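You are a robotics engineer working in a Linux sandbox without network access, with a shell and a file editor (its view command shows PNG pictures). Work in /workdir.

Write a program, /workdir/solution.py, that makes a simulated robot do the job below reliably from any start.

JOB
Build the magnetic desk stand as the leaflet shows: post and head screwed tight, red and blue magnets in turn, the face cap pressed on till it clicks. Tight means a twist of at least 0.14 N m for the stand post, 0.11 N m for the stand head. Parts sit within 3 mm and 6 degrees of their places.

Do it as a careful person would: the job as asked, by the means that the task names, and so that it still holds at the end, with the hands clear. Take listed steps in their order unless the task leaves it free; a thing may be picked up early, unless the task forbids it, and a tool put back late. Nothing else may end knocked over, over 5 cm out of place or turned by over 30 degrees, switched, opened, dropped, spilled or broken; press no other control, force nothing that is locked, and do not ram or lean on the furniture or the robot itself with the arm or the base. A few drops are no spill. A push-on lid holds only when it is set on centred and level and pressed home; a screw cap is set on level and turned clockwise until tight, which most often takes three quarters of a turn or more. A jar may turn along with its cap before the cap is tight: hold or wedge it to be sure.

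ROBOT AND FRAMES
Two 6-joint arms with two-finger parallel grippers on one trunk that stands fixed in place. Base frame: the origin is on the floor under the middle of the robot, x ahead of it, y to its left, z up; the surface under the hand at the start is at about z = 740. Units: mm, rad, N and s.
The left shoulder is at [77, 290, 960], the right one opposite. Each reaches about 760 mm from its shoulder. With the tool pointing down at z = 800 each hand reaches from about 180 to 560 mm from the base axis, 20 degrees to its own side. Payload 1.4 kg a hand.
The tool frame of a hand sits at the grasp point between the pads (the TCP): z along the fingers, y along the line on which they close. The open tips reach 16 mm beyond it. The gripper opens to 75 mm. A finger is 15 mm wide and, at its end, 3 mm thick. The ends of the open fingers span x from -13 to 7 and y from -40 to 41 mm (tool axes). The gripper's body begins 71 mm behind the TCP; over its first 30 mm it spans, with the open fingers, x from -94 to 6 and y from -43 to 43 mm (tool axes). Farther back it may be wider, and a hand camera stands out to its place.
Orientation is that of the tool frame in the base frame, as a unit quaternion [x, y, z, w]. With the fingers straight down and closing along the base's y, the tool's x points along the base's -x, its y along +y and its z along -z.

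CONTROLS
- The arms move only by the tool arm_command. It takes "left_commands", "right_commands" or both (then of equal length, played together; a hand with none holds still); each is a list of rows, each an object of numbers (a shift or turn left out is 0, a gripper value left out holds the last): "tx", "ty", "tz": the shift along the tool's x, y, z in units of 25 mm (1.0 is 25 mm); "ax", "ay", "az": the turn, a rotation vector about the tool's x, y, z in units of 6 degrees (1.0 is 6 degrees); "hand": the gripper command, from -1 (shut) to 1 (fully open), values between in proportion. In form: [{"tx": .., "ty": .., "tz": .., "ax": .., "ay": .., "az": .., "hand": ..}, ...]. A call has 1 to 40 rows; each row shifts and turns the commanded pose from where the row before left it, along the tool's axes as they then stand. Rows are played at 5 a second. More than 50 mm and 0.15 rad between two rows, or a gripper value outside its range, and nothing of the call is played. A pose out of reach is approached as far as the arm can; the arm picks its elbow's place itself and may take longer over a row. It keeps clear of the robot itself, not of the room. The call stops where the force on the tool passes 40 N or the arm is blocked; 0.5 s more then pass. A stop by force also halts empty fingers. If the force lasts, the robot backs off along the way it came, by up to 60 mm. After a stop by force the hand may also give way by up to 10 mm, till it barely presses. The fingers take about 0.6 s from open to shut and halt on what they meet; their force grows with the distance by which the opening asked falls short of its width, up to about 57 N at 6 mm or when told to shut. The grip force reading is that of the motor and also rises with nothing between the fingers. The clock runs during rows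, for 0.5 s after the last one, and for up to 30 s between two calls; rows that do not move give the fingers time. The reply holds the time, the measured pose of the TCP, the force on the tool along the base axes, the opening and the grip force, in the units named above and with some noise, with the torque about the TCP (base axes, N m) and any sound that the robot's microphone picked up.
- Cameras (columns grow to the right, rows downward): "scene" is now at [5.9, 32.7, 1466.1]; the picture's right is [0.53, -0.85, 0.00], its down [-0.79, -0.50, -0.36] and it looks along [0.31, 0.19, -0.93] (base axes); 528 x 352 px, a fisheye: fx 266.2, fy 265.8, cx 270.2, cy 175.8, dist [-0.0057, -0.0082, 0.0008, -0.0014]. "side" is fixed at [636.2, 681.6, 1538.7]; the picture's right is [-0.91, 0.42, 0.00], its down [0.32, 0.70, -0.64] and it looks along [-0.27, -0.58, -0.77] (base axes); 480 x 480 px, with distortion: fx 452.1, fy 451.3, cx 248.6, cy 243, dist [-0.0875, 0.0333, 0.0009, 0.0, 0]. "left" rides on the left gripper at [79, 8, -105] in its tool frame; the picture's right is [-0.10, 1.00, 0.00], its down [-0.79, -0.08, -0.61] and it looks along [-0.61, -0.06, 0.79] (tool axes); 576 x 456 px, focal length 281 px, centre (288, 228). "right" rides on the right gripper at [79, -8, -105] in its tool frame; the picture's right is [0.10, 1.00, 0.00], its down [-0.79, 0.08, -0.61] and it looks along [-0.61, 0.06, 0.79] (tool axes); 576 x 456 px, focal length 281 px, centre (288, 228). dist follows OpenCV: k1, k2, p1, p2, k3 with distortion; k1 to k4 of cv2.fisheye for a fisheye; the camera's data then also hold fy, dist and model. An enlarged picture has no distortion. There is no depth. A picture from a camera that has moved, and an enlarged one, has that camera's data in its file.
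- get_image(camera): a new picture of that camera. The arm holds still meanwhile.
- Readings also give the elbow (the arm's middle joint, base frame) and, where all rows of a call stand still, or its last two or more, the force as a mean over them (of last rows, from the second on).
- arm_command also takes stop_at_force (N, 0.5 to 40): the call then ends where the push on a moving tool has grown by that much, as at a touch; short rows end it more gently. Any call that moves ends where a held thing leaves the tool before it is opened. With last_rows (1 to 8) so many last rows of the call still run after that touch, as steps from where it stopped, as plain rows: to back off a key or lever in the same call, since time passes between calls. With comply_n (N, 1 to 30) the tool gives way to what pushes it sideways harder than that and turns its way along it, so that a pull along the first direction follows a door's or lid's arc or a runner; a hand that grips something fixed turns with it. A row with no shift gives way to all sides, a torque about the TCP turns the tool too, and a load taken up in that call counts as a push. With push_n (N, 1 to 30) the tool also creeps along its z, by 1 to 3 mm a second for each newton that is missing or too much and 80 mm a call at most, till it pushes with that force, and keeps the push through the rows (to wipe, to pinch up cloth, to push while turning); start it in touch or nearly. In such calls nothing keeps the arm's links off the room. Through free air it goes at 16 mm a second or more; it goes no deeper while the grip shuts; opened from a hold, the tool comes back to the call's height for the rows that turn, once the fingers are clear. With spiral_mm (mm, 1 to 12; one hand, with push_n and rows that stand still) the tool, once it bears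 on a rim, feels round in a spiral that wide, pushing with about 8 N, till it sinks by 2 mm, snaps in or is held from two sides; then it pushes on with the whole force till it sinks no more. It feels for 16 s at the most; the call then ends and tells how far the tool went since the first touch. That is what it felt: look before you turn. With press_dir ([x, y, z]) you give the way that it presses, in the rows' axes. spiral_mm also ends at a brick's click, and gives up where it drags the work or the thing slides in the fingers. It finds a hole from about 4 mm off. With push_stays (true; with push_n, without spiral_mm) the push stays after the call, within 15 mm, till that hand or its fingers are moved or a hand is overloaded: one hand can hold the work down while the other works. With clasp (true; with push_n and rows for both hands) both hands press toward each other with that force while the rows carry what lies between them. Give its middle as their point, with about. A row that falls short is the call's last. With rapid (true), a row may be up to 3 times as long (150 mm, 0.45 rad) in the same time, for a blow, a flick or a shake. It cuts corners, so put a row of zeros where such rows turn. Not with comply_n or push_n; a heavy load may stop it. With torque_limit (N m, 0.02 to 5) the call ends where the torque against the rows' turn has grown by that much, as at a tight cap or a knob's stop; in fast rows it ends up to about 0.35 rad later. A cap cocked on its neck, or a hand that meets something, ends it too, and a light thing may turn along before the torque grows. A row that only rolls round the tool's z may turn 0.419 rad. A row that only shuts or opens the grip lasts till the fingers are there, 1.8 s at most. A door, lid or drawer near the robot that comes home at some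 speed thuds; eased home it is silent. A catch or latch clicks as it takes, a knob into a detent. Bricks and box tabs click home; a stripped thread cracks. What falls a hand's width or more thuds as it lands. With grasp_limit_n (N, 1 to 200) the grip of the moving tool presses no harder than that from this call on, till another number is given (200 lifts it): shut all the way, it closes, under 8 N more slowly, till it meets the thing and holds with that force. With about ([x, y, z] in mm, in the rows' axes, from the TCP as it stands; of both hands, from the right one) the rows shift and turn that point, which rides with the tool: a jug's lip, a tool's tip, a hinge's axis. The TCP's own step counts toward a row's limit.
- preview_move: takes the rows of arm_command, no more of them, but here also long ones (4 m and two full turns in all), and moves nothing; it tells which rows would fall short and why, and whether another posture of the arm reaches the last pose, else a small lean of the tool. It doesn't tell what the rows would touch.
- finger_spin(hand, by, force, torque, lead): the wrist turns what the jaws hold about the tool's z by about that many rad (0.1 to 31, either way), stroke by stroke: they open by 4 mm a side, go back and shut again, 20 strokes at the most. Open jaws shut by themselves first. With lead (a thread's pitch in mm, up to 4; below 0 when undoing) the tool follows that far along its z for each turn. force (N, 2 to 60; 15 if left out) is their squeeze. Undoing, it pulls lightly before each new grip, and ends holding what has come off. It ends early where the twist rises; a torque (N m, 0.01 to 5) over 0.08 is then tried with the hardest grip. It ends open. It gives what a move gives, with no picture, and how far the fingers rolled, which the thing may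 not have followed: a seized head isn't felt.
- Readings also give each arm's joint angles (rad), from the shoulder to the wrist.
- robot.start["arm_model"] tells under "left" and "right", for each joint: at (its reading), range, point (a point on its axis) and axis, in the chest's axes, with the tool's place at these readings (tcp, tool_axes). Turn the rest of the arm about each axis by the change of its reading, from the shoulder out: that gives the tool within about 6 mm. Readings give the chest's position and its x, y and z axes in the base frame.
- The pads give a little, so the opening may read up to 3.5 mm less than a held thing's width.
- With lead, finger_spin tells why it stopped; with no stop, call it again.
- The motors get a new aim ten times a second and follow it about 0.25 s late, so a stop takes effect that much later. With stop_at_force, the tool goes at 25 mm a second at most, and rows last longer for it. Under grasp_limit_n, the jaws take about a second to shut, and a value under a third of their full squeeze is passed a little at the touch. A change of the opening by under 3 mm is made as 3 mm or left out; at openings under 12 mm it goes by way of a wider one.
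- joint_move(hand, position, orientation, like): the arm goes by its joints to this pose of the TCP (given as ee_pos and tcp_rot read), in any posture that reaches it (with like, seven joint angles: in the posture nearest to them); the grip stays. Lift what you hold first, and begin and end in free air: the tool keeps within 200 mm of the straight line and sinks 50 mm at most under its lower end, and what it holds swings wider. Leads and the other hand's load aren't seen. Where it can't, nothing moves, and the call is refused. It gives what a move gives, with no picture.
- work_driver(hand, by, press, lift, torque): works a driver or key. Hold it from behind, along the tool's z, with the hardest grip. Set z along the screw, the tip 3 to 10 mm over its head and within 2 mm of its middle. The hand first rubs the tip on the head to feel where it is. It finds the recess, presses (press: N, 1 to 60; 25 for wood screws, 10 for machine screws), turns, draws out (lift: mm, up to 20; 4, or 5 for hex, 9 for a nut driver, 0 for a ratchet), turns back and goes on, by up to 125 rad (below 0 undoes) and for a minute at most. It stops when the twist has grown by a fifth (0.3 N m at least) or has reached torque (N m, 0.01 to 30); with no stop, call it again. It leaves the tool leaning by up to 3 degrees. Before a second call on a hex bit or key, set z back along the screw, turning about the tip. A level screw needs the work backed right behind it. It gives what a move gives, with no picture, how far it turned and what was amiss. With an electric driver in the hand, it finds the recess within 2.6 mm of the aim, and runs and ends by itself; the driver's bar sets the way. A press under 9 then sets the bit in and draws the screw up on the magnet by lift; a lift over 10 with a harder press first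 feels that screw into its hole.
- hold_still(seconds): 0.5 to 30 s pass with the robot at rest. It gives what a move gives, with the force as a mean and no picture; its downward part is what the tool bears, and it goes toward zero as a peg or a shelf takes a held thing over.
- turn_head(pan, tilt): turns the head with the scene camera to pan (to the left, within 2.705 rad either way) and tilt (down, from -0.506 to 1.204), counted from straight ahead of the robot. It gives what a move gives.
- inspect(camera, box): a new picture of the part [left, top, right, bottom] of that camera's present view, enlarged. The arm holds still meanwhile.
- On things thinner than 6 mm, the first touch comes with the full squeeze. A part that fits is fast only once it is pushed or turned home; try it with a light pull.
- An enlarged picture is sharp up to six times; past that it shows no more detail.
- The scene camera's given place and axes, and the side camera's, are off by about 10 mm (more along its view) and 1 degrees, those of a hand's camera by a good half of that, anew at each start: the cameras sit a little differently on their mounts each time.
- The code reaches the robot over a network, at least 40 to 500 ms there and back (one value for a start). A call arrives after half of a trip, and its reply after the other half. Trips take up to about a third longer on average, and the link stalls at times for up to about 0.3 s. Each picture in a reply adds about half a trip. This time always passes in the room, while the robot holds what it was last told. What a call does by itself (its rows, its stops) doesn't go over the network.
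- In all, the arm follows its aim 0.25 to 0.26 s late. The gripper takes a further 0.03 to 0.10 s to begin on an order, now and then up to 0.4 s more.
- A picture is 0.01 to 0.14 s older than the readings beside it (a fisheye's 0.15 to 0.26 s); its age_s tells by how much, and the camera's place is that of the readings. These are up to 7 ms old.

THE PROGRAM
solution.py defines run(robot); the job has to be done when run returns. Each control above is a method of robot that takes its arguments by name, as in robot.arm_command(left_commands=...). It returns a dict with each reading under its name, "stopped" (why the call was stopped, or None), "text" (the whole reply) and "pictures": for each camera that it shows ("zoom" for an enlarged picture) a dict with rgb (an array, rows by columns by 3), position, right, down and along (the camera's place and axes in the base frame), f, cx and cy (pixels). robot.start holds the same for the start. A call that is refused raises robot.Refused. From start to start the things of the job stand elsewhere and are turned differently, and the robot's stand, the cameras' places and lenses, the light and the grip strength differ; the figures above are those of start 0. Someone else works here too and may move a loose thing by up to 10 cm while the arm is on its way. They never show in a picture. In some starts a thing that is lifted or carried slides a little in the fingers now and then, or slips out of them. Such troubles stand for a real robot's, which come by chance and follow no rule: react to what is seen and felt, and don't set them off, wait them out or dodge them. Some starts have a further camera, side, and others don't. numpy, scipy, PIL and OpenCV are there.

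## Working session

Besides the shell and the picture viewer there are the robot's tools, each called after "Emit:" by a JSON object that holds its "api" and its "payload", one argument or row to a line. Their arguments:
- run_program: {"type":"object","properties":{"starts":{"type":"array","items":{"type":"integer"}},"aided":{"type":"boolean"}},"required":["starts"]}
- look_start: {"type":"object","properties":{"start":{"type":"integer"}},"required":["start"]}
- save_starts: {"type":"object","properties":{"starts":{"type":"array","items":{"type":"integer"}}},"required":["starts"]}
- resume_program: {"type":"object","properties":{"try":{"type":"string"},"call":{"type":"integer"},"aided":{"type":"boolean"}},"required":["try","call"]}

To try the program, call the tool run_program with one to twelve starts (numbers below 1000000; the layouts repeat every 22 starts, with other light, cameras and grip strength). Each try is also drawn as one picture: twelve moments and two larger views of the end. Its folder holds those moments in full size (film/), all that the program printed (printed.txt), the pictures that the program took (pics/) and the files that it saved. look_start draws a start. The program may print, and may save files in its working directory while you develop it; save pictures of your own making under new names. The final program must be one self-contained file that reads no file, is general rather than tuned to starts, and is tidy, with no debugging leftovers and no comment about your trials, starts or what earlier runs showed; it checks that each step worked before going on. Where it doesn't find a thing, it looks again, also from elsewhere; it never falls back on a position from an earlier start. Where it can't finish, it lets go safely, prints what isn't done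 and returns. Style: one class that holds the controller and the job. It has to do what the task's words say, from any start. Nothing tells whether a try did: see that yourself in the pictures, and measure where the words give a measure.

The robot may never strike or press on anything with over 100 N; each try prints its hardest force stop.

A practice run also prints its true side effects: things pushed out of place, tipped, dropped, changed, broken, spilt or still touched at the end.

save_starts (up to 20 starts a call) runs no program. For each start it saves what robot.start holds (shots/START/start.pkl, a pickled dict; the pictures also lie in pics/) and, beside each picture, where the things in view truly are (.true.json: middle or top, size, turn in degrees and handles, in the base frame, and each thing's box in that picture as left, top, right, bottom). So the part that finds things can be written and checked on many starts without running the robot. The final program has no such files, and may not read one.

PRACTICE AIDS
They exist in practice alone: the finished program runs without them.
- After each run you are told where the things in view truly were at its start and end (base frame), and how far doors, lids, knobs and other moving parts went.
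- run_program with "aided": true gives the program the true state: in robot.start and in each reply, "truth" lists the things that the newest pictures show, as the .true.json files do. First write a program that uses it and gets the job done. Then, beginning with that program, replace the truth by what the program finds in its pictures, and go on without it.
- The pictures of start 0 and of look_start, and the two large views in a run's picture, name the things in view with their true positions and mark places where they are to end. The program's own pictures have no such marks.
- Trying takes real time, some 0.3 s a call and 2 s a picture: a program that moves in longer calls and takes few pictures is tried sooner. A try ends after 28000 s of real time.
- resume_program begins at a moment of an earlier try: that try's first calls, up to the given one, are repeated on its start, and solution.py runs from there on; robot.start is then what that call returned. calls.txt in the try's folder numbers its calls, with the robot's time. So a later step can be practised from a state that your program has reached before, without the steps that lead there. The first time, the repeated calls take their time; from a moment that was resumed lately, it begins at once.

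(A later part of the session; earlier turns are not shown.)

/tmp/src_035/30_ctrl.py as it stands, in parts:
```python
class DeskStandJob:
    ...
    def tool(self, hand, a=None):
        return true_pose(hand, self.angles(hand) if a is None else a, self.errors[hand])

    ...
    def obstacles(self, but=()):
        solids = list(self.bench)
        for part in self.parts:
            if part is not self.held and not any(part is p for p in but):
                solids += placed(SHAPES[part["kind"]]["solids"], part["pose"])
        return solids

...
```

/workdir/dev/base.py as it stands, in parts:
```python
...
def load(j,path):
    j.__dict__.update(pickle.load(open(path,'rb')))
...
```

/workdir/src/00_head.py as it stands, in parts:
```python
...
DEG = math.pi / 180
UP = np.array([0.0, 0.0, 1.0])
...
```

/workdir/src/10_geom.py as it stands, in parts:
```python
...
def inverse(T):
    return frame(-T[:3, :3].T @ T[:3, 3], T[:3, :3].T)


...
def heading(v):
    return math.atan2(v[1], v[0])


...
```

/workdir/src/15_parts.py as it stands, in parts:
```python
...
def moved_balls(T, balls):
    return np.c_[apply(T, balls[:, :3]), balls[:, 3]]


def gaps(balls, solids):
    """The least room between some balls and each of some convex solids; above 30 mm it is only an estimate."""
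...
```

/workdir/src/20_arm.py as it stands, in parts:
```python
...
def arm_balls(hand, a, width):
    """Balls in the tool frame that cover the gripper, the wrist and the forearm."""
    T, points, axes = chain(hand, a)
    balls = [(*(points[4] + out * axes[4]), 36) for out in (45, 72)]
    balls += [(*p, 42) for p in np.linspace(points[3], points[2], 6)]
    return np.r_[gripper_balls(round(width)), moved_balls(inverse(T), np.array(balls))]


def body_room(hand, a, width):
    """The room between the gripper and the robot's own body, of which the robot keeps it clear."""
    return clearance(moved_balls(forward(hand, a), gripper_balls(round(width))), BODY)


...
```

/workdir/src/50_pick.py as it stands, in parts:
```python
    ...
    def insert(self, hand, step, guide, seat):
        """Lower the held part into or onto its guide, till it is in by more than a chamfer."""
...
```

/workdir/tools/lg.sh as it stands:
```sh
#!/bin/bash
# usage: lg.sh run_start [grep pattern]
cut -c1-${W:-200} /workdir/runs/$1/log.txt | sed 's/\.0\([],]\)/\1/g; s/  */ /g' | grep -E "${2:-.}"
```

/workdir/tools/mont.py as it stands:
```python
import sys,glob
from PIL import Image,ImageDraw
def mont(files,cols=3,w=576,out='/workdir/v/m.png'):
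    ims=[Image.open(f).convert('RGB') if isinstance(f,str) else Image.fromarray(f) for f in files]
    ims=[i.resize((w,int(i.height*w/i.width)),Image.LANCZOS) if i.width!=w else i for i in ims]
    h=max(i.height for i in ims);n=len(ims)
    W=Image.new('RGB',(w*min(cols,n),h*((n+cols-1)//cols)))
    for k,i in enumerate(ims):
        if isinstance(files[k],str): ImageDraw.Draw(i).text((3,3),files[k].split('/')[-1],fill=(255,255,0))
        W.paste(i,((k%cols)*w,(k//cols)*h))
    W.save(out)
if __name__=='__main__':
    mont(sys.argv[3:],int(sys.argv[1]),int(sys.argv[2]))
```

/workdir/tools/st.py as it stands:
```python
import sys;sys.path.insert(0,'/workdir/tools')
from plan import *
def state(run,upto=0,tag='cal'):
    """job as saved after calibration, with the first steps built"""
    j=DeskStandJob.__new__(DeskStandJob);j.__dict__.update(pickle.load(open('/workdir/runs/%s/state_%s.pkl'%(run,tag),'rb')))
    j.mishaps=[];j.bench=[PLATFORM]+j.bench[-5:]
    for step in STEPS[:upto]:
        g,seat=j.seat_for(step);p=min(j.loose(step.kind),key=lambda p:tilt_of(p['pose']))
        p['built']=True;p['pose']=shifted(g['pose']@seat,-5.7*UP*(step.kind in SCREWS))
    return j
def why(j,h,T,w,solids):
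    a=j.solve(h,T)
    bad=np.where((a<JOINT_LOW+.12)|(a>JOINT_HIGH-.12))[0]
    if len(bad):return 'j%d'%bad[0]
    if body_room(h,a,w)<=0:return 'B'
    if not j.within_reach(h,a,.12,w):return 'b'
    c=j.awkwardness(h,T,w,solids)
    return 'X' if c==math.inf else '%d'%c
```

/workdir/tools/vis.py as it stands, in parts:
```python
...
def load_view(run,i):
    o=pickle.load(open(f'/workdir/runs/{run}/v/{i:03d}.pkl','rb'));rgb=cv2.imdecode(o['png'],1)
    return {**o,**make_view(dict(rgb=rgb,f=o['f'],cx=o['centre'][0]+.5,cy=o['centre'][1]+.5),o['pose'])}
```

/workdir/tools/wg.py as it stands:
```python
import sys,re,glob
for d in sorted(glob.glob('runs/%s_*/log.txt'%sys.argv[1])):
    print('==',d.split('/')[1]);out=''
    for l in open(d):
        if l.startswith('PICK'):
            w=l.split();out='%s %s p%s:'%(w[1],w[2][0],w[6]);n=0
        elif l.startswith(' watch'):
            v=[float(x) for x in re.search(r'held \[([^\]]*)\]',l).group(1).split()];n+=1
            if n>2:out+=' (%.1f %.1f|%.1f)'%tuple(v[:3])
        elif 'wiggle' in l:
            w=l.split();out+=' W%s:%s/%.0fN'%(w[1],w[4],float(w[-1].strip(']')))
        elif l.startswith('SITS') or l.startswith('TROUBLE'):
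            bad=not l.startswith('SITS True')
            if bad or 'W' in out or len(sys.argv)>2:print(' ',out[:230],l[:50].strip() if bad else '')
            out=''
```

Emit:
{"api": "run_program", "payload": {
  "starts": [24,27,36,37,10]
}}

```text
start 24: the program ran to its end; ended at 1885 s after 873 calls; force stops 0; side effects: none; picture: runs/036_start24/film.png
truly, at the start (base frame, mm): ballast weight middle [295.0, 235.0, 759.0], turned -87.0 degrees; ballast weight middle [360.0, 235.0, 759.0], turned -94.0 degrees; foot cover middle [409.0, 428.0, 764.0], turned -118.0 degrees; trim ring middle [315.0, 365.0, 757.0], turned -90.0 degrees; red magnet middle [442.0, 176.0, 758.0], turned 128.0 degrees; blue magnet middle [247.0, 145.0, 758.0], turned -106.0 degrees; red magnet middle [299.0, -120.0, 758.0], turned -17.0 degrees; blue magnet middle [261.0, 15.0, 758.0], turned -84.0 degrees; red magnet middle [350.0, -166.0, 758.0], turned -90.0 degrees; blue magnet middle [290.0, -166.0, 758.0], turned -90.0 degrees; stand post middle [465.0, 235.0, 800.0], turned -90.0 degrees; stand head middle [221.0, 80.0, 755.0], turned 62.0 degrees; face cap middle [465.0, -165.0, 760.0], turned -90.0 degrees; desk stand pallet middle [390.0, 100.0, 751.0], turned -90.0 degrees; stand foot middle [430.0, 100.0, 780.0], turned -90.0 degrees; desk stand leaflet middle [708.0, 95.0, 873.0], turned -84.0 degrees
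truly, at the end (base frame, mm): ballast weight middle [394.0, 140.0, 763.0], turned 180.0 degrees; ballast weight middle [394.0, 186.0, 763.0], turned 179.0 degrees; foot cover middle [393.0, 163.0, 774.0], turned 101.0 degrees; trim ring middle [394.0, 163.0, 792.0], turned 123.0 degrees; red magnet middle [408.0, 151.0, 907.0], turned 45.0 degrees; blue magnet middle [410.0, 169.0, 907.0], turned -95.0 degrees; red magnet middle [397.0, 180.0, 907.0], turned 14.0 degrees; blue magnet middle [391.0, 145.0, 907.0], turned -23.0 degrees; red magnet middle [377.0, 156.0, 908.0], turned 8.0 degrees; blue magnet middle [380.0, 174.0, 907.0], turned 22.0 degrees; stand post middle [394.0, 163.0, 845.0], turned 143.0 degrees; stand head middle [394.0, 163.0, 894.0], turned -69.0 degrees; face cap middle [394.0, 163.0, 909.0], turned -62.0 degrees; stand foot middle [394.0, 163.0, 780.0], turned 180.0 degrees
The desk stand is built.

start 27: the program ran to its end; ended at 1969 s after 904 calls; force stops 0; side effects: none; picture: runs/036_start27/film.png
truly, at the start (base frame, mm): ballast weight middle [295.0, 185.0, 759.0], turned -87.0 degrees; ballast weight middle [360.0, 185.0, 759.0], turned -94.0 degrees; foot cover middle [457.0, 408.0, 763.0], turned -142.0 degrees; trim ring middle [315.0, 315.0, 757.0], turned -90.0 degrees; red magnet middle [241.0, -132.0, 758.0], turned 80.0 degrees; blue magnet middle [532.0, -125.0, 758.0], turned -122.0 degrees; red magnet middle [226.0, 136.0, 746.0], turned 94.0 degrees; blue magnet middle [265.0, 57.0, 758.0], turned -18.0 degrees; red magnet middle [350.0, -216.0, 758.0], turned -90.0 degrees; blue magnet middle [290.0, -216.0, 758.0], turned -90.0 degrees; stand post middle [465.0, 185.0,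 800.0], turned -90.0 degrees; stand head middle [429.0, -102.0, 763.0], turned -43.0 degrees; face cap middle [465.0, -215.0, 760.0], turned -90.0 degrees; desk stand pallet middle [390.0, 50.0, 751.0], turned -90.0 degrees; stand foot middle [430.0, 50.0, 780.0], turned -90.0 degrees; desk stand leaflet middle [683.0, 129.0, 873.0], turned -82.0 degrees
truly, at the end (base frame, mm): ballast weight middle [435.0, 65.0, 763.0], turned -118.0 degrees; ballast weight middle [395.0, 87.0, 763.0], turned -119.0 degrees; foot cover middle [415.0, 75.0, 774.0], turned 118.0 degrees; trim ring middle [415.0, 75.0, 792.0], turned -154.0 degrees; red magnet middle [433.0, 78.0, 907.0], turned 121.0 degrees; blue magnet middle [427.0, 62.0, 907.0], turned -101.0 degrees; red magnet middle [409.0, 58.0, 907.0], turned 35.0 degrees; blue magnet middle [422.0, 92.0, 907.0], turned 24.0 degrees; red magnet middle [404.0, 90.0, 907.0], turned -51.0 degrees; blue magnet middle [397.0, 73.0, 907.0], turned -110.0 degrees; stand post middle [415.0, 75.0, 845.0], turned -153.0 degrees; stand head middle [415.0, 75.0, 894.0], turned -80.0 degrees; face cap middle [415.0, 75.0, 909.0], turned -64.0 degrees; blue t-shirt middle [556.0, 653.0, 784.0], its own corners (two of the hem, then the upper outer ends) [[463.0, 645.0, 743.0], [567.0, 671.0, 742.0], [476.0, 528.0, 752.0], [488.0, 712.0, 741.0]], the middle of its top edge [666.0, 622.0, 744.0], 12% lying open
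The desk stand is built.

start 36: the program ran to its end; ended at 2366 s after 1103 calls; force stops 0; side effects: none; picture: runs/036_start36/film.png
truly, at the start (base frame, mm): ballast weight middle [295.0, 135.0, 759.0], turned -87.0 degrees; ballast weight middle [360.0, 135.0, 759.0], turned -94.0 degrees; foot cover middle [444.0, 309.0, 764.0], turned 135.0 degrees; trim ring middle [315.0, 265.0, 757.0], turned -90.0 degrees; red magnet middle [539.0, -224.0, 758.0], turned 158.0 degrees; blue magnet middle [570.0, -237.0, 746.0], turned -83.0 degrees; red magnet middle [318.0, -147.0, 758.0], turned 61.0 degrees; blue magnet middle [226.0, -58.0, 746.0], turned 89.0 degrees; red magnet middle [350.0, -266.0, 758.0], turned -90.0 degrees; blue magnet middle [290.0, -266.0, 758.0], turned -90.0 degrees; stand post middle [465.0, 135.0, 800.0], turned -90.0 degrees; stand head middle [422.0, -144.0, 763.0], turned -18.0 degrees; face cap middle [513.0, -315.0, 760.0], turned 124.0 degrees; desk stand pallet middle [390.0, 0.0, 751.0], turned -90.0 degrees; stand foot middle [430.0, 0.0, 780.0], turned -90.0 degrees; desk stand leaflet middle [693.0, 26.0, 873.0], turned -99.0 degrees
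truly, at the end (base frame, mm): ballast weight middle [412.0, 5.0, 763.0], turned -99.0 degrees; ballast weight middle [458.0, -2.0, 763.0], turned -99.0 degrees; foot cover middle [435.0, 2.0, 774.0], turned 85.0 degrees; trim ring middle [436.0, 2.0, 792.0], turned -131.0 degrees; red magnet middle [447.0, -11.0, 907.0], turned -161.0 degrees; blue magnet middle [424.0, 15.0, 907.0], turned -41.0 degrees; red magnet middle [441.0, 19.0, 907.0], turned 71.0 degrees; blue magnet middle [453.0, 5.0, 907.0], turned -119.0 degrees; red magnet middle [418.0, -2.0, 907.0], turned -49.0 degrees; blue magnet middle [430.0, -15.0, 907.0], turned -140.0 degrees; stand post middle [436.0, 2.0, 845.0], turned -135.0 degrees; stand head middle [436.0, 2.0, 894.0], turned -19.0 degrees; face cap middle [436.0, 2.0, 909.0], turned 172.0 degrees; blue t-shirt middle [557.0, 603.0, 784.0], its own corners (two of the hem, then the upper outer ends) [[463.0, 595.0, 743.0], [567.0, 621.0, 742.0], [476.0, 478.0, 752.0], [489.0, 662.0, 741.0]], the middle of its top edge [666.0, 571.0, 744.0], 12% lying open
The desk stand is built.

start 37: the program ran to its end; ended at 2732 s after 1076 calls; force stops 0; side effects: none; picture: runs/036_start37/film.png
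truly, at the start (base frame, mm): ballast weight middle [295.0, 135.0, 759.0], turned -87.0 degrees; ballast weight middle [360.0, 135.0, 759.0], turned -94.0 degrees; foot cover middle [412.0, 326.0, 764.0], turned -166.0 degrees; trim ring middle [315.0, 265.0, 757.0], turned -90.0 degrees; red magnet middle [560.0, 76.0, 746.0], turned -64.0 degrees; blue magnet middle [228.0, -200.0, 746.0], turned 85.0 degrees; red magnet middle [537.0, -35.0, 758.0], turned 176.0 degrees; blue magnet middle [314.0, -159.0, 758.0], turned -175.0 degrees; red magnet middle [350.0, -266.0, 758.0], turned -90.0 degrees; blue magnet middle [290.0, -266.0, 758.0], turned -90.0 degrees; stand post middle [465.0, 135.0, 800.0], turned -90.0 degrees; stand head middle [455.0, -176.0, 763.0], turned -23.0 degrees; face cap middle [509.0, -290.0, 760.0], turned -62.0 degrees; desk stand pallet middle [390.0, 0.0, 751.0], turned -90.0 degrees; stand foot middle [430.0, 0.0, 780.0], turned -90.0 degrees; desk stand leaflet middle [684.0, 68.0, 873.0], turned -90.0 degrees
truly, at the end (base frame, mm): ballast weight middle [449.0, 4.0, 763.0], turned -98.0 degrees; ballast weight middle [404.0, 10.0, 763.0], turned -98.0 degrees; foot cover middle [427.0, 6.0, 774.0], turned 147.0 degrees; trim ring middle [427.0, 6.0, 792.0], turned -130.0 degrees; red magnet middle [432.0, 23.0, 907.0], turned -81.0 degrees; blue magnet middle [445.0, 9.0, 907.0], turned 37.0 degrees; red magnet middle [440.0, -7.0, 907.0], turned -171.0 degrees; blue magnet middle [415.0, 20.0, 907.0], turned -161.0 degrees; red magnet middle [410.0, 2.0, 907.0], turned -47.0 degrees; blue magnet middle [422.0, -11.0, 907.0], turned -127.0 degrees; stand post middle [427.0, 6.0, 845.0], turned -91.0 degrees; stand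 head middle [427.0, 6.0, 894.0], turned -17.0 degrees; face cap middle [427.0, 6.0, 909.0], turned -24.0 degrees; blue t-shirt middle [556.0, 603.0, 784.0], its own corners (two of the hem, then the upper outer ends) [[463.0, 595.0, 743.0], [567.0, 621.0, 742.0], [476.0, 478.0, 752.0], [488.0, 662.0, 741.0]], the middle of its top edge [666.0, 572.0, 744.0], 12% lying open
The desk stand is built.

start 10: the program ran to its end; ended at 1955 s after 862 calls; force stops 0; side effects: none; picture: runs/036_start10/film.png
truly, at the start (base frame, mm): ballast weight middle [245.0, 185.0, 759.0], turned -87.0 degrees; ballast weight middle [310.0, 185.0, 759.0], turned -94.0 degrees; foot cover middle [423.0, 368.0, 764.0], turned -14.0 degrees; trim ring middle [265.0, 315.0, 757.0], turned -90.0 degrees; red magnet middle [472.0, 30.0, 758.0], turned 131.0 degrees; blue magnet middle [489.0, -204.0, 758.0], turned 163.0 degrees; red magnet middle [226.0, -29.0, 758.0], turned -85.0 degrees; blue magnet middle [205.0, 17.0, 758.0], turned -81.0 degrees; red magnet middle [300.0, -216.0, 758.0], turned -90.0 degrees; blue magnet middle [240.0, -216.0, 758.0], turned -90.0 degrees; stand post middle [415.0, 185.0, 800.0], turned -90.0 degrees; stand head middle [430.0, -98.0, 763.0], turned -95.0 degrees; face cap middle [415.0, -215.0, 760.0], turned -90.0 degrees; stand foot middle [380.0, 50.0, 780.0], turned -90.0 degrees; desk stand pallet middle [340.0, 50.0, 751.0], turned -90.0 degrees; desk stand leaflet middle [644.0, 102.0, 873.0], turned -94.0 degrees
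truly, at the end (base frame, mm): ballast weight middle [340.0, 145.0, 763.0], turned 135.0 degrees; ballast weight middle [307.0, 113.0, 763.0], turned 135.0 degrees; foot cover middle [323.0, 129.0, 774.0], turned 161.0 degrees; trim ring middle [323.0, 129.0, 792.0], turned 105.0 degrees; red magnet middle [322.0, 111.0, 907.0], turned 129.0 degrees; blue magnet middle [306.0, 120.0, 907.0], turned -77.0 degrees; red magnet middle [338.0, 138.0, 907.0], turned -58.0 degrees; blue magnet middle [323.0, 147.0, 907.0], turned 7.0 degrees; red magnet middle [307.0, 138.0, 907.0], turned -61.0 degrees; blue magnet middle [338.0, 120.0, 907.0], turned -71.0 degrees; stand post middle [323.0, 129.0, 845.0], turned 103.0 degrees; stand head middle [323.0, 129.0, 894.0], turned 119.0 degrees; face cap middle [323.0, 129.0, 909.0], turned -46.0 degrees; blue t-shirt middle [506.0, 653.0, 784.0], its own corners (two of the hem, then the upper outer ends) [[413.0, 645.0, 743.0], [517.0, 671.0, 742.0], [426.0, 528.0, 752.0], [438.0, 712.0, 741.0]], the middle of its top edge [616.0, 622.0, 744.0], 12% lying open; stand foot middle [323.0, 129.0, 780.0], turned 135.0 degrees
The desk stand is built.
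```

```bash
cd /workdir; for s in 24 10; do echo == $s; W=400 tools/lg.sh 036_start$s 'stroke|BUILT [45]|TROUB' | sed 's/\[\] \[\]//' | cut -c1-130 ; done
```

```text
== 24
strokes 16.00 left [ 10. 19.77 -80.23]
strokes 3.00 right [30. 91.52 1.52]
 stroke 99 p15 3 /12 F [-1.1, -1.7, 13.8] b [-0.3 -0.4] at [427.5 90.3] left 4.6  # 240
 stroke 99 p15 9 /12 F [-1.5, -1.8, 13.5] b [-0.3 -0.4] at [427.6 90.5] left 4.3  # 247
 stroke 99 p15 7 /12 F [-0.4, -1.4, 14.5] b [-0.3 -0.5] at [427.4 91.2] left 4.0  # 254
 stroke 99 p15 6 /12 F [0.2, -0.9, 12.8] b [-0.3 -0.6] at [427.2 91.8] left 3.7  # 261
 stroke 99 p15 5 /12 F [-0.4, -1.8, 13.7] b [-0.5 -0.7] at [427.8 92.8] left 3.4  # 268
 stroke 99 p15 7 /12 F [-0.9, -0.9, 13.2] b [-0.5 -0.8] at [427.7 93.1] left 3.0  # 275
 stroke 99 p15 6 /12 F [1.2, -3.1, 14.4] b [-0.5 -0.9] at [427.5 93.5] left 2.7  # 282
 stroke 99 p15 7 /12 F [1.1, -2.5, 13.8] b [-0.5 -0.9] at [427.5 94.1] left 2.4  # 289
 stroke 99 p15 7 /12 F [0, -2, 14.3] b [-0.5 -1.1] at [427.2 94.8] left 2.1  # 296
 stroke 99 p15 7 /12 F [0.2, -1.8, 13.9] b [-0.5 -1.2] at [427.2 95.7] left 1.9  # 303
 stroke 99 p15 5 /12 F [-0.2, -3.3, 13.9] b [-0.5 -1.2] at [427.1 96. ] left 1.4  # 310
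 stroke 99 p15 5 /12 F [-0.2, -1.7, 12.4] b [-0.6 -1.3] at [427.1 96.4] left 1.1  # 318
 stroke 99 p15 5 8 5 6 5 5 4 5 6 /12 F [1.2, -2.4, 13.7] b [-0.6 -1.4] at [426.8 97.2] left 0.7  # 333
 stroke 99 p15 8 5 3 5 4 8 4 6 8 /12 F [0.3, -3, 12.9] b [-0.5 -1.6] at [426.3 98.3] left 0.4  # 348
 stroke 48 p15 3 3 18 33 33 /12 F [-0.4, -1.6, 9.9] b [-0.5 -1.8] at [425.9 99.4] left 0.1  # 359
 stroke 6 p22 37 36 /29 F [3.3, -2.3, 18.5] b [-1.3 -1.3] at [424.3 99.3] left -0.1  # 368
BUILT 4 post # 371
strokes 16.00 left [ 10. 21.09 -78.91]
strokes -1.00 right [40. 97.46 2.46]
 stroke 99 p15 7 /12 F [-3.2, -0.3, 10.3] b [-0.1 -0.3] at [425.2 100.5] left 4.3  # 429
 stroke 99 p15 8 /12 F [-2.7, -1.5, 13.8] b [-0.1 -0.4] at [424.8 101.1] left 4.2  # 437
 stroke 99 p15 6 /12 F [-2, -0.7, 13.1] b [-0.1 -0.6] at [424.4 102.4] left 3.9  # 444
 stroke 99 p15 7 /12 F [-3.1, 0, 14] b [-0. -1.] at [423.2 104.7] left 3.6  # 452
 stroke 99 p15 6 /12 F [-1.4, -0.8, 12.3] b [ 0. -1.5] at [421.4 108. ] left 3.2  # 460
 stroke 99 p15 10 /12 F [-0.8, -0.6, 13.4] b [ 0.3 -2.2] at [418.3 111.6] left 2.9  # 468
 stroke 99 p15 11 /12 F [-0.9, 0.2, 14.1] b [ 0.5 -2.8] at [415.7 115. ] left 2.5  # 476
 stroke 99 p15 9 /13 F [-0.5, -0.8, 13.3] b [ 0.7 -3.4] at [413.1 118.2] left 2.2  # 485
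 stroke 99 p15 9 /13 F [-0.1, -0.4, 12.8] b [ 0.7 -3.4] at [411.6 120.1] left 1.8  # 492
 stroke 99 p15 7 /13 F [0, -2, 14.2] b [ 0.7 -3.4] at [410.7 122.2] left 1.5  # 499
 stroke 99 p15 8 /13 F [-0.3, -1, 14.7] b [ 0.7 -3.4] at [409.4 124.3] left 1.1  # 506
 stroke 99 p15 7 9 7 10 6 6 7 6 8 /13 F [-0.9, -0.9, 11.9] b [ 0.7 -3.4] at [408.2 126.5] left 0.7  # 521
 stroke 99 p15 7 5 12 5 14 7 7 7 6 /13 F [-0.7, -1, 14] b [ 0.7 -3.4] at [407.5 127.3] left 0.4  # 537
 stroke 99 p15 5 8 4 10 8 9 6 7 3 /13 F [0.9, -1.2, 13.2] b [ 0.6 -3.4] at [406.8 129.3] left 0.1  # 553
 stroke 99 p15 2 8 3 8 8 8 7 12 11 /13 F [1.1, 0.9, 10.4] b [ 0.6 -3.4] at [403.5 135.1] left -0.1  # 569
TROUBLE the stand is not seen v94 stand 0.25
strokes 15.00 left [ 10. 25.53 -74.47]
strokes -4.00 right [40. 93.36 13.36]
 stroke 24 p15 18 24 24 /12 F [-1.2, -1, 10.9] b [-0.2 -0.4] at [396.2 150.1] left -1.3  # 595
 stroke 15 p22 18 19 25 31 38 /32 F [0.5, -1.7, 16.6] b [-0.1 -0.7] at [392.1 150.3] left -0.5  # 606
BUILT 5 head # 609
strokes 16.00 left [ 10. 25.51 -74.49]
strokes -5.00 right [ 50. 103.62 3.62]
== 10
strokes 16.00 left [ 10. 10.73 -89.27]
strokes 15.00 right [10. 96.08 -3.92]
 stroke 100 p15 5 /12 F [-2.1, -1.1, 12.1] b [-0.1 0. ] at [383.3 36.9] left 5.2  # 265
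 stroke 100 p15 9 /12 F [-0.1, -1.8, 14.5] b [-0.1 -0.1] at [383.3 37.6] left 4.6  # 273
 stroke 100 p15 7 /12 F [0.5, -1.2, 13.6] b [-0.2 -0.1] at [383.9 37.8] left 4.2  # 280
 stroke 100 p15 9 /12 F [-0.7, -1.7, 13.5] b [-0.2 -0.3] at [383.1 39.3] left 3.9  # 287
 stroke 100 p15 7 /12 F [0.1, -2.2, 13.5] b [-0.2 -0.4] at [383. 39.8] left 3.6  # 294
 stroke 100 p15 8 /12 F [0.1, -3.2, 14.6] b [-0.2 -0.5] at [382.8 40.5] left 3.4  # 302
 stroke 100 p15 10 /13 F [-0.9, -2.5, 13.9] b [-0.1 -0.6] at [382.5 40.8] left 2.9  # 309
 stroke 100 p15 6 /13 F [-1.1, -1.5, 14.5] b [-0.2 -0.7] at [382.7 41.8] left 2.7  # 316
 stroke 100 p15 9 /13 F [-0.3, -2, 13.7] b [-0.3 -0.7] at [383.1 41.8] left 2.3  # 323
 stroke 100 p15 5 /13 F [-1.3, -2.3, 12.8] b [-0.2 -0.9] at [382.4 43.1] left 2.0  # 330
 stroke 100 p15 11 /13 F [0, -2, 13.6] b [-0.3 -1. ] at [382.4 43.5] left 1.7  # 337
 stroke 100 p15 6 /13 F [-1.3, -2.4, 14.4] b [-0.3 -1.1] at [382.4 44.2] left 1.4  # 345
 stroke 100 p15 3 /13 F [0.2, -2.8, 14.2] b [-0.2 -1.2] at [381.7 44.9] left 1.1  # 353
 stroke 100 p15 5 4 10 10 9 9 9 4 7 /13 F [2.6, -2.6, 14.3] b [-0.2 -1.2] at [381.4 45. ] left 0.8  # 368
 stroke 48 p15 4 7 11 20 /13 F [0.6, -2.2, 11.5] b [-0.2 -1.4] at [381.2 46. ] left 0.5  # 378
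 stroke 9 p22 26 31 32 /30 F [1.5, -2.5, 18.7] b [-0.9 -1.1] at [380.4 46.1] left 0.3  # 387
BUILT 4 post # 390
strokes 16.00 left [ 10. 11.47 -88.53]
strokes 15.00 right [10. 97.13 -2.87]
 stroke 99 p15 2 /12 F [-3, 1.4, 9.5] b [-0.4 -0.3] at [381.1 46.7] left 4.7  # 433
 stroke 99 p15 8 /12 F [-1.3, -0.1, 14.4] b [-0.3 -1.2] at [378.1 51.9] left 4.5  # 441
 stroke 99 p15 5 /12 F [-0.8, -0.7, 14.3] b [-0.1 -1.9] at [375.4 55.9] left 4.3  # 449
 stroke 99 p15 5 /12 F [-0.2, 0.2, 13.7] b [ 0.3 -2.7] at [371.4 59.8] left 4.0  # 458
 stroke 99 p15 6 /12 F [-0.5, -0.2, 13.4] b [ 0.4 -3.2] at [369.4 62.8] left 3.5  # 465
 stroke 99 p15 8 /12 F [-0.1, -0.8, 14.4] b [ 0.6 -3.5] at [366.1 66.5] left 3.2  # 474
 stroke 99 p15 11 /12 F [-0.1, -2, 14.3] b [ 0.6 -3.5] at [364.4 69.7] left 2.8  # 482
 stroke 99 p15 5 /12 F [0.4, -0.9, 13.4] b [ 0.5 -3.5] at [363.4 72.3] left 2.5  # 493
 stroke 99 p15 7 /12 F [-0.3, -0.9, 13.9] b [ 0.4 -3.5] at [362.9 74.5] left 2.1  # 503
 stroke 99 p15 9 /12 F [1.3, -1.7, 14] b [ 0.4 -3.5] at [360.4 79.4] left 1.7  # 511
 stroke 99 p15 5 /12 F [0.7, -0.9, 13.9] b [ 0.5 -3.5] at [358.4 82.7] left 1.4  # 521
 stroke 99 p15 6 /12 F [-0.7, -0.7, 13.5] b [ 0.5 -3.5] at [356.2 85.7] left 1.1  # 529
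 stroke 99 p15 7 8 7 0 9 12 10 3 9 /12 F [-0.7, 0.3, 13.8] b [ 0.6 -3.4] at [353.8 88.9] left 0.7  # 544
 stroke 99 p15 5 8 8 7 10 6 10 8 8 /12 F [-0.3, -1.3, 14.1] b [ 0.7 -3.4] at [349.6 94.6] left 0.3  # 560
 stroke 99 p15 5 9 10 7 12 10 9 6 3 /13 F [0.2, 0.4, 14.9] b [ 0.8 -3.4] at [344.2 100.9] left 0.0  # 577
 stroke 60 p15 5 10 5 12 15 /13 F [-0.1, 0.9, 15.1] b [ 0.8 -3.4] at [340.5 106.3] left -0.5  # 589
 stroke 24 p22 12 18 19 19 16 19 21 18 /27 F [-0.8, -0.9, 20.9] b [-1. -3.4] at [334.8 110.6] left -0.6  # 606
 stroke 18 p22 24 18 21 21 26 28 /25 F [0, -1.6, 20] b [-0.8 -3.4] at [325.9 118.2] left -0.9  # 620
BUILT 5 head # 623
strokes 15.00 left [ 10. 15.92 -84.08]
strokes 8.50 right [ 25. 107.95 7.95]
```

```bash
cd /workdir && python3 tools/wg.py 036 | cut -c1-190; grep -h "TROUBLE\|!call" runs/036*/log.txt | cut -c1-150 | sed 's/call [0-9]*//' | sort | uniq -c
```

```text
== 036_start10
  ballast l p-5: (1.7 -1.2|6.5) W2:5.6/5N (-0.9 0.2|0.9) 
  cover l p10: (-0.7 0.6|28.3) W3:14.1/1N (-0.7 -0.2|14.3) 
  ring l p-5: (-0.7 0.7|15.4) W7:13.7/-0N (-0.4 -0.4|0.4) 
  cap r p20: (-0.6 0.3|1.7) W4:3.1/4N (0.1 0.9|-1.0) 
== 036_start24
  cover l p10: (-0.4 0.5|28.5) W3:15.0/0N (-0.5 -0.4|14.0) 
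  ring l p10: (-1.1 0.2|14.4) W2:15.2/2N (-0.9 0.0|-0.5) 
   TROUBLE the stand is not seen v94 stand 0.25
  cap l p35: (-0.4 -0.3|2.4) W1:2.4/4N (0.5 -0.7|0.6) 
== 036_start27
  cover l p10: (-0.7 0.3|33.7) W5:21.9/-1N (0.2 -1.1|11.6) 
  ring l p10: (-1.1 0.5|15.2) W3:13.6/0N (-0.6 -0.4|1.5) 
  red r p25: (0.3 -0.2|3.3) W1:3.2/5N (-0.5 -0.0|0.6) 
  red l p10: (-0.2 0.1|3.4) W1:2.8/2N (-0.5 0.2|0.9) 
  cap r p25: (0.1 -0.6|1.9) W2:2.8/3N (0.8 0.5|-0.8) 
== 036_start36
   TROUBLE the ballast is not where it was v22 ballas
  cover l p10: (-0.5 0.6|27.0) W3:20.9/-1N (-0.7 0.2|6.0) 
  ring l p10: (-0.9 0.2|17.1) W2:17.5/1N (0.3 0.1|-0.6) 
  red r p20: (-0.3 0.2|4.1) W1:3.5/2N (-1.4 -1.1|0.9) 
  blue r p20: (-0.9 0.6|2.9) W1:2.2/3N (-0.1 0.0|0.6) 
  blue r p75: TROUBLE the fingers did not close on the blue v134
   TROUBLE the fingers did not close on the blue v138
   TROUBLE the fingers did not close on the blue v142
   TROUBLE the fingers did not close on the blue v146
  cap r p15: (-0.0 -0.3|1.1) W2:2.5/7N (1.0 0.7|-1.5) 
== 036_start37
  cover l p10: (-0.8 0.5|28.7) W2:20.2/-0N (-0.4 -0.5|8.5) 
  ring l p10: (-1.0 1.0|15.9) W2:15.5/2N (-1.1 0.4|0.1) 
   TROUBLE the post is not where it was v48 post 0.29
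   TROUBLE the post is not where it was v51 post 0.28
  head r p20: (-0.9 -0.2|5.1) W3:5.3/3N (0.5 0.4|-1.1) 
  red l p20: (-0.4 -0.1|3.1) W1:2.0/2N (-0.3 -0.0|1.2) 
  blue r p80: TROUBLE the fingers did not close on the blue v137
   TROUBLE the fingers did not close on the blue v141
   TROUBLE the fingers did not close on the blue v145
   TROUBLE the fingers did not close on the blue v149
  blue l p20: (0.0 -0.1|4.6) W1:3.4/4N (-0.0 0.8|1.1) 
  cap r p20: (-0.2 -0.2|1.2) W3:2.8/4N (1.1 0.9|-1.3) 
      5   ! arm_command None ['heard: snap']
      1 TROUBLE the ballast is not where it was v22 ballast 0.26
      1 TROUBLE the fingers did not close on the blue v134 red 0.86
      1 TROUBLE the fingers did not close on the blue v137 red 0.75
      1 TROUBLE the fingers did not close on the blue v138 red 0.87
      1 TROUBLE the fingers did not close on the blue v141 red 0.73
      1 TROUBLE the fingers did not close on the blue v142 red 0.86
      1 TROUBLE the fingers did not close on the blue v145 red 0.76
      1 TROUBLE the fingers did not close on the blue v146 red 0.84
      1 TROUBLE the fingers did not close on the blue v149 red 0.74
      1 TROUBLE the post is not where it was v48 post 0.29
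      1 TROUBLE the post is not where it was v51 post 0.28
      1 TROUBLE the stand is not seen v94 stand 0.25
```

```bash
cd /workdir && W=150 tools/lg.sh 036_start36 | sed -n '/BUILT 10/,/BUILT 11/p' | grep -v watch; W=150 tools/lg.sh 036_start37 | sed -n '/BUILT 3/,/PICK post/p'; python3 tools/mont.py 3 430 runs/036_start36/v/{134,150}.jpg runs/036_start37/v/{137,048,051,054}.jpg
```

```text
BUILT 10 blue # 803
 see v131 red 0.75 [211.54 -54.08 745.66] tilt 90.00
 see v132 red 0.76 [213.34 -55.85 745.83] tilt 90.00
PICK blue right cost 9.70 pitch 75 lean 90 at [213. -54. 746.] calls 6 open 10.90 grasp [ 1.38 0. 13.07] # 812
 release blue z 6.5 [-0.3, -0.7, 2.4]
SETDOWN right [279.98 18.34 757.88] # 819
 see v133 red 0.85 red 0.48 [281.95 27.47 757.67] tilt 90.00
 see v134 red 0.86 [282.22 27.24 757.38] tilt 90.00
 trim 12 False [ 5.77 -2.21 15.09]
TROUBLE the fingers did not close on the blue v134 red 0.86
STOCK v136 cap(502,-315) blue(281,24)t89 # 854
 see v137 red 0.84 red 0.50 [281.65 26.37 758.01] tilt 90.00
 see v138 red 0.87 [282.18 25.99 757.54] tilt 90.00
 trim 12 False [ 2.26 -1.32 15.85]
TROUBLE the fingers did not close on the blue v138 red 0.87
STOCK v140 cap(501,-315) blue(281,24)t89 # 887
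 see v141 red 0.84 red 0.43 [281.86 25.9 758.1 ] tilt 90.00
 steer miss [ 0.03 -1.8 -0. 1.07 -0.02 -0.61] at [-0.43 0.95 1.71 0.81 -0.74 -1.08] # 893
 see v142 red 0.86 [281.99 25.52 757.77] tilt 90.00
 trim 12 False [ 4.25 -1.75 17.46]
TROUBLE the fingers did not close on the blue v142 red 0.86
STOCK v144 cap(501,-315) blue(281,24)t89 # 918
 see v145 red 0.86 red 0.45 [280.69 24.54 758.22] tilt 90.00
 steer miss [-0.07 -1.6 0. 2.05 -0.17 0.01] at [-0.43 0.94 1.71 0.8 -0.74 -1.09] # 929
 see v146 red 0.84 [282.7 25.71 757.64] tilt 90.00
 trim 12 False [-2.87 -1.2 15.8 ]
TROUBLE the fingers did not close on the blue v146 red 0.84
STOCK v148 cap(502,-315) blue(281,24)t90 # 954
 see v149 red 0.82 red 0.40 [283.73 22.54 757.03] tilt 90.00
 see v150 red 0.72 [280.8 24.64 757.61] tilt 90.00
PICK blue right cost 30.47 pitch 90 lean 90 at [282. 25. 758.] calls 16 open 10.70 grasp [ 7.43 -0. 12.57] # 973
 release blue z 6.3 [-2.3, -1.1, 4.3]
SETDOWN right [ 436.05 -223.63 757.88] # 980
 see v151 red 0.89 red 0.89 [ 447.72 -216.98 758.61] tilt 90.00
 see v152 red 0.88 [ 447.78 -217.08 758.63] tilt 90.00
 trim 12 False [1.42 2.04 2.78]
PICK blue right cost 28.26 pitch -40 lean 0 at [ 446. -216. 758.] calls 19 open 10.70 grasp [-2.61 -0. 22.53] # 1003
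 release blue z -4.1 [-0.6, -3.1, 0.9]
SETDOWN right [303.63 -17.71 752. ] # 1010
 see v153 red 0.84 [300.25 -16.8 751.79] tilt 0.08
 see v154 red 0.77 [301.46 -16.01 751.77] tilt 0.17
PICK blue left cost 22.84 pitch 20 lean 0 at [302. -19. 752.] calls 18 open 10.70 grasp [ 5.03 -0. 23.44] # 1033
 release blue z 147.1 [-2.4, 2.2, 2.1]
SITS True blue v158 stand 0.64 head 0.79 red 0.82 [ 0.05 0.13 0.69 -0.22 -0.04 -0. ] foot [431.84 0.15] -6.17 []
BUILT 11 blue # 1053
BUILT 3 ring # 210
TROUBLE the post is not where it was v48 post 0.29
STOCK v50 head(457,-175) cap(513,-288) post(464,135) red(560,77) red(538,-33) red(354,-267) blue(317,-160) blue(294,-267) blue(225,-202)t90 # 224
TROUBLE the post is not where it was v51 post 0.28
STOCK v53 head(457,-175) cap(513,-288) post(464,135) red(559,77) red(538,-33) red(354,-267) blue(317,-160) blue(294,-267) blue(225,-202)t90 # 238
 see v54 post 0.42 [465.73 134.09 751.97] tilt 0.08
 see v55 post 0.50 [465.82 134. 751.92] tilt 0.09
PICK post left cost 1.89 pitch 10 lean 0 at [464. 135. 752.] calls 6 open 18.90 grasp [10.28 0. 60.96] # 247
```

View /workdir/v/m.png

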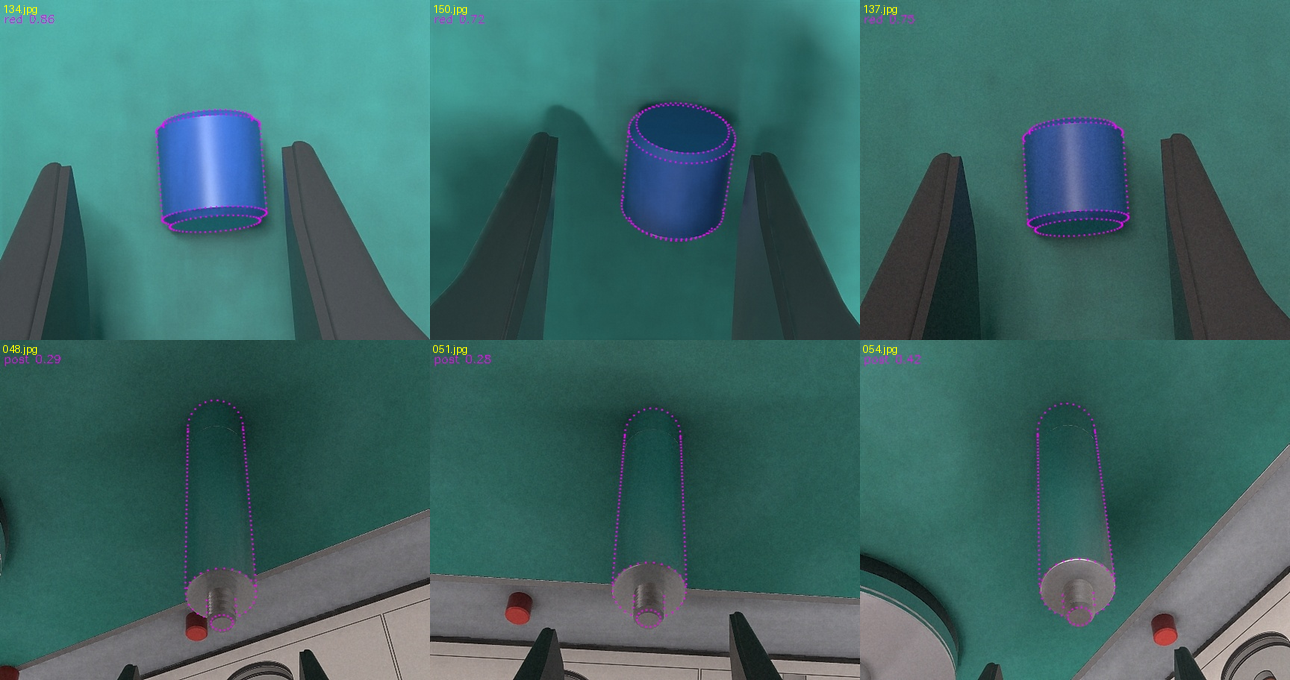

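```bash
cd /workdir && cat > /tmp/a.py <<'E'
import sys;sys.path.insert(0,'/workdir/tools')
from st import *
for run,vi in(('036_start36',134),('036_start37',137),('036_start36',152)):
    j=state(run,11);W=pickle.load(open('runs/%s/wr.pkl'%run,'rb'));v=load_view(run,vi);h=v['hand']
    k=int(np.argmin([np.abs(w[2]-v['angles']).max() for w in W]))
    T=v['pose']@inverse(j.lens[h]);print(run,h,T[:3,3],'yaw',heading(np.cross(T[:3,1],UP))/DEG,'pitch',math.degrees(math.atan2(np.cross(T[:3,1],UP)@T[:3,2],-T[2,2])),v['angles'])
    B=arm_balls(h,v['angles'],22);b=moved_balls(T,B);o=np.argsort(b[:,2]-b[:,3])[:1];print(B[o],b[o],gaps(b,j.obstacles()).round().clip(None,99).astype(int),body_room(h,v['angles'],22))
    for w in W[k-1:k+13:3]:print('  ',(w[1]-w[2])/DEG,w[3],w[4],j.tool(h,w[2])[:3,3])
E
python3 /tmp/a.py; W=150 tools/lg.sh 036_start27 | sed -n '/BUILT 7/,/BUILT 8/p' | grep -v watch;
```

```text
036_start36 left [300.85  41.7  778.86] yaw 45.54378808529254 pitch -44.875863828180385 [-0.43  0.92  1.7   0.83 -0.74 -1.09]
[[-46.53  26.94 -32.     4.  ]] [[320.55 100.19 768.62   4.  ]] [65 25 13 32 99 79 29 61 66 25 26 57 45 42 60 99 99 40 27 60 66 58 47 48 76 77 71 72 56 56 59 60 71 72] 109.92382113635404
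   [ 0.31 -0.28 -0.18 -0.19 -0.01 -0.01] [1.0, -0.1, 1.4] [0.0, 0.03, 0.03] [297.99  43.74 781.52]
   [ 0.44 -0.3  -0.2  -0.04  0.01  0.02] [-0.4, -0.1, 2.7] [0.21, -0.21, -0.02] [299.94  41.24 778.91]
   [ 0.25 -0.28 -0.21  0.01  0.    0.01] [-0.8, -0.2, 2.9] [0.3, -0.22, -0.02] [299.48  42.75 779.23]
   [ 0.38 -0.38 -0.08 -0.03  0.02 -0.08] [-2.2, -1.1, 1.7] [0.12, -0.09, 0.03] [300.98  41.17 779.06]
   [ 0.24 -0.25 -0.2   0.01 -0.04  0.23] [-2.3, -0.8, 0.5] [0.07, -0.06, -0.02] [301.78  41.81 779.13]
036_start37 left [304.16  37.64 780.03] yaw 45.832635147086464 pitch -45.77988054704801 [-0.45  0.94  1.66  0.88 -0.71 -1.  ]
[[-46.53 -26.94 -32.     4.  ]] [[362.03  58.64 768.84   4.  ]] [76 25 13 31 99 74 29 61 66 24 26 58 44 41 60 99 99 28 42 60 66 58 55 56 81 82 59 60 70 71 77 78 99 99] 103.0323536980095
   [ 0.34 -0.23 -0.25  0.5  -0.04 -0.02] [-1.0, 0.0, 0.0] [0.01, -0.01, 0.02] [303.41  38.53 782.89]
   [ 0.12 -0.26 -0.22 -0.01  0.   -0.  ] [0.4, 1.7, 3.2] [0.29, -0.44, 0.1] [303.14  37.78 781.05]
   [ 0.09 -0.25 -0.23 -0.01 -0.01 -0.01] [-0.3, 0.4, 0.9] [0.14, -0.27, 0.0] [303.22  37.95 781.13]
   [ 0.07 -0.28 -0.2  -0.08 -0.02 -0.02] [-1.4, -0.2, 0.0] [0.04, -0.06, -0.02] [303.43  38.02 781.08]
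   [ 0.09 -0.28 -0.27  0.11  0.12 -0.02] [-0.8, 0.2, 3.0] [0.28, -0.43, 0.08] [303.36  37.74 781.22]
036_start36 right [ 431.16 -230.07  772.14] yaw 40.25095207465587 pitch 50.03119407565448 [ 0.01  0.48  2.47 -0.59  0.54 -0.5 ]
[[ 7.  13.9 16.   0. ]] [[ 428.11 -214.46  756.48    0.  ]] [99 16  4 99 59 61 99 99 99 99 99 99 99 99 99 48 51 99 99 99 99 99 99 99 99 99 99 99 99 99 99 99 99 99] 137.35315938620602
   [-0.57 -0.25 -0.25 -0.01 -0.76 -0.01] [-0.6, 0.6, 0.0] [0.06, 0.04, 0.04] [ 432.48 -231.72  783.09]
   [-0.38 -0.44 -0.25  0.44  0.01 -0.01] [-0.2, 0.7, -0.7] [0.02, -0.02, 0.0] [ 433.5  -232.08  769.7 ]
   [-0.24 -0.25 -0.23  0.01  0.01  0.1 ] [0.3, -0.6, 0.9] [0.0, 0.04, -0.03] [ 434.47 -230.88  769.69]
   [-0.35 -0.43  0.05  0.01  0.02  0.01] [-1.7, 0.4, 0.3] [0.02, -0.03, 0.01] [ 436.48 -231.7   769.71]
   [-0.24 -0.21 -0.2  -0.1  -0.02  0.08] [1.1, 0.5, -0.5] [-0.01, 0.04, 0.04] [ 435.72 -232.47  769.53]
BUILT 7 red # 668
 see v109 red 0.75 [229.91 126.4 745.33] tilt 90.00
 see v110 red 0.75 [227.03 125.88 745.21] tilt 90.00
 see v111 red 0.81 [227.37 126.66 745.26] tilt 90.00
PICK red right cost 30.11 pitch 80 lean 90 at [230. 126. 745.] calls 13 open 10.70 grasp [ 1.38 -0. 13.17] # 687
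 release red z 4.9 [-1.5, -1.4, 1.9]
SETDOWN right [375.5 -58.16 757.88] # 694
 see v112 red 0.89 red 0.89 [391.79 -54.56 757.86] tilt 90.00
 see v113 red 0.71 [392.72 -54.75 757.74] tilt 90.00
 trim 12 False [ 1.4 -0.77 2.04]
PICK red left cost 32.17 pitch -40 lean 12 at [390. -57. 758.] calls 18 open 10.70 grasp [-2.76 -0. 21.65] # 717
 release red z 0.3 [-2.4, 0.9, 2.3]
SETDOWN left [458.17 263.16 753.22] # 724
 see v114 red 0.74 red 0.46 [457.7 264.55 751.83] tilt 0.08
 see v115 red 0.73 [457.74 264. 751.83] tilt 0.05
PICK red left cost 11.15 pitch 10 lean 0 at [456. 263. 752.] calls 12 open 10.70 grasp [ 3.42 -0. 22.04] # 740
 wiggle 1 red sank 2.8 of 1.7 [-1.5, 1.8, 2.4]
 release red z 147.2 [-3.1, 2.6, 1.3]
SITS True red v120 stand 0.78 head 0.84 red 0.78 [ 0.1 0.03 0.38 -0.12 0.29 -0. ] foot [427.94 65.59] 178.50 []
BUILT 8 red # 764
```

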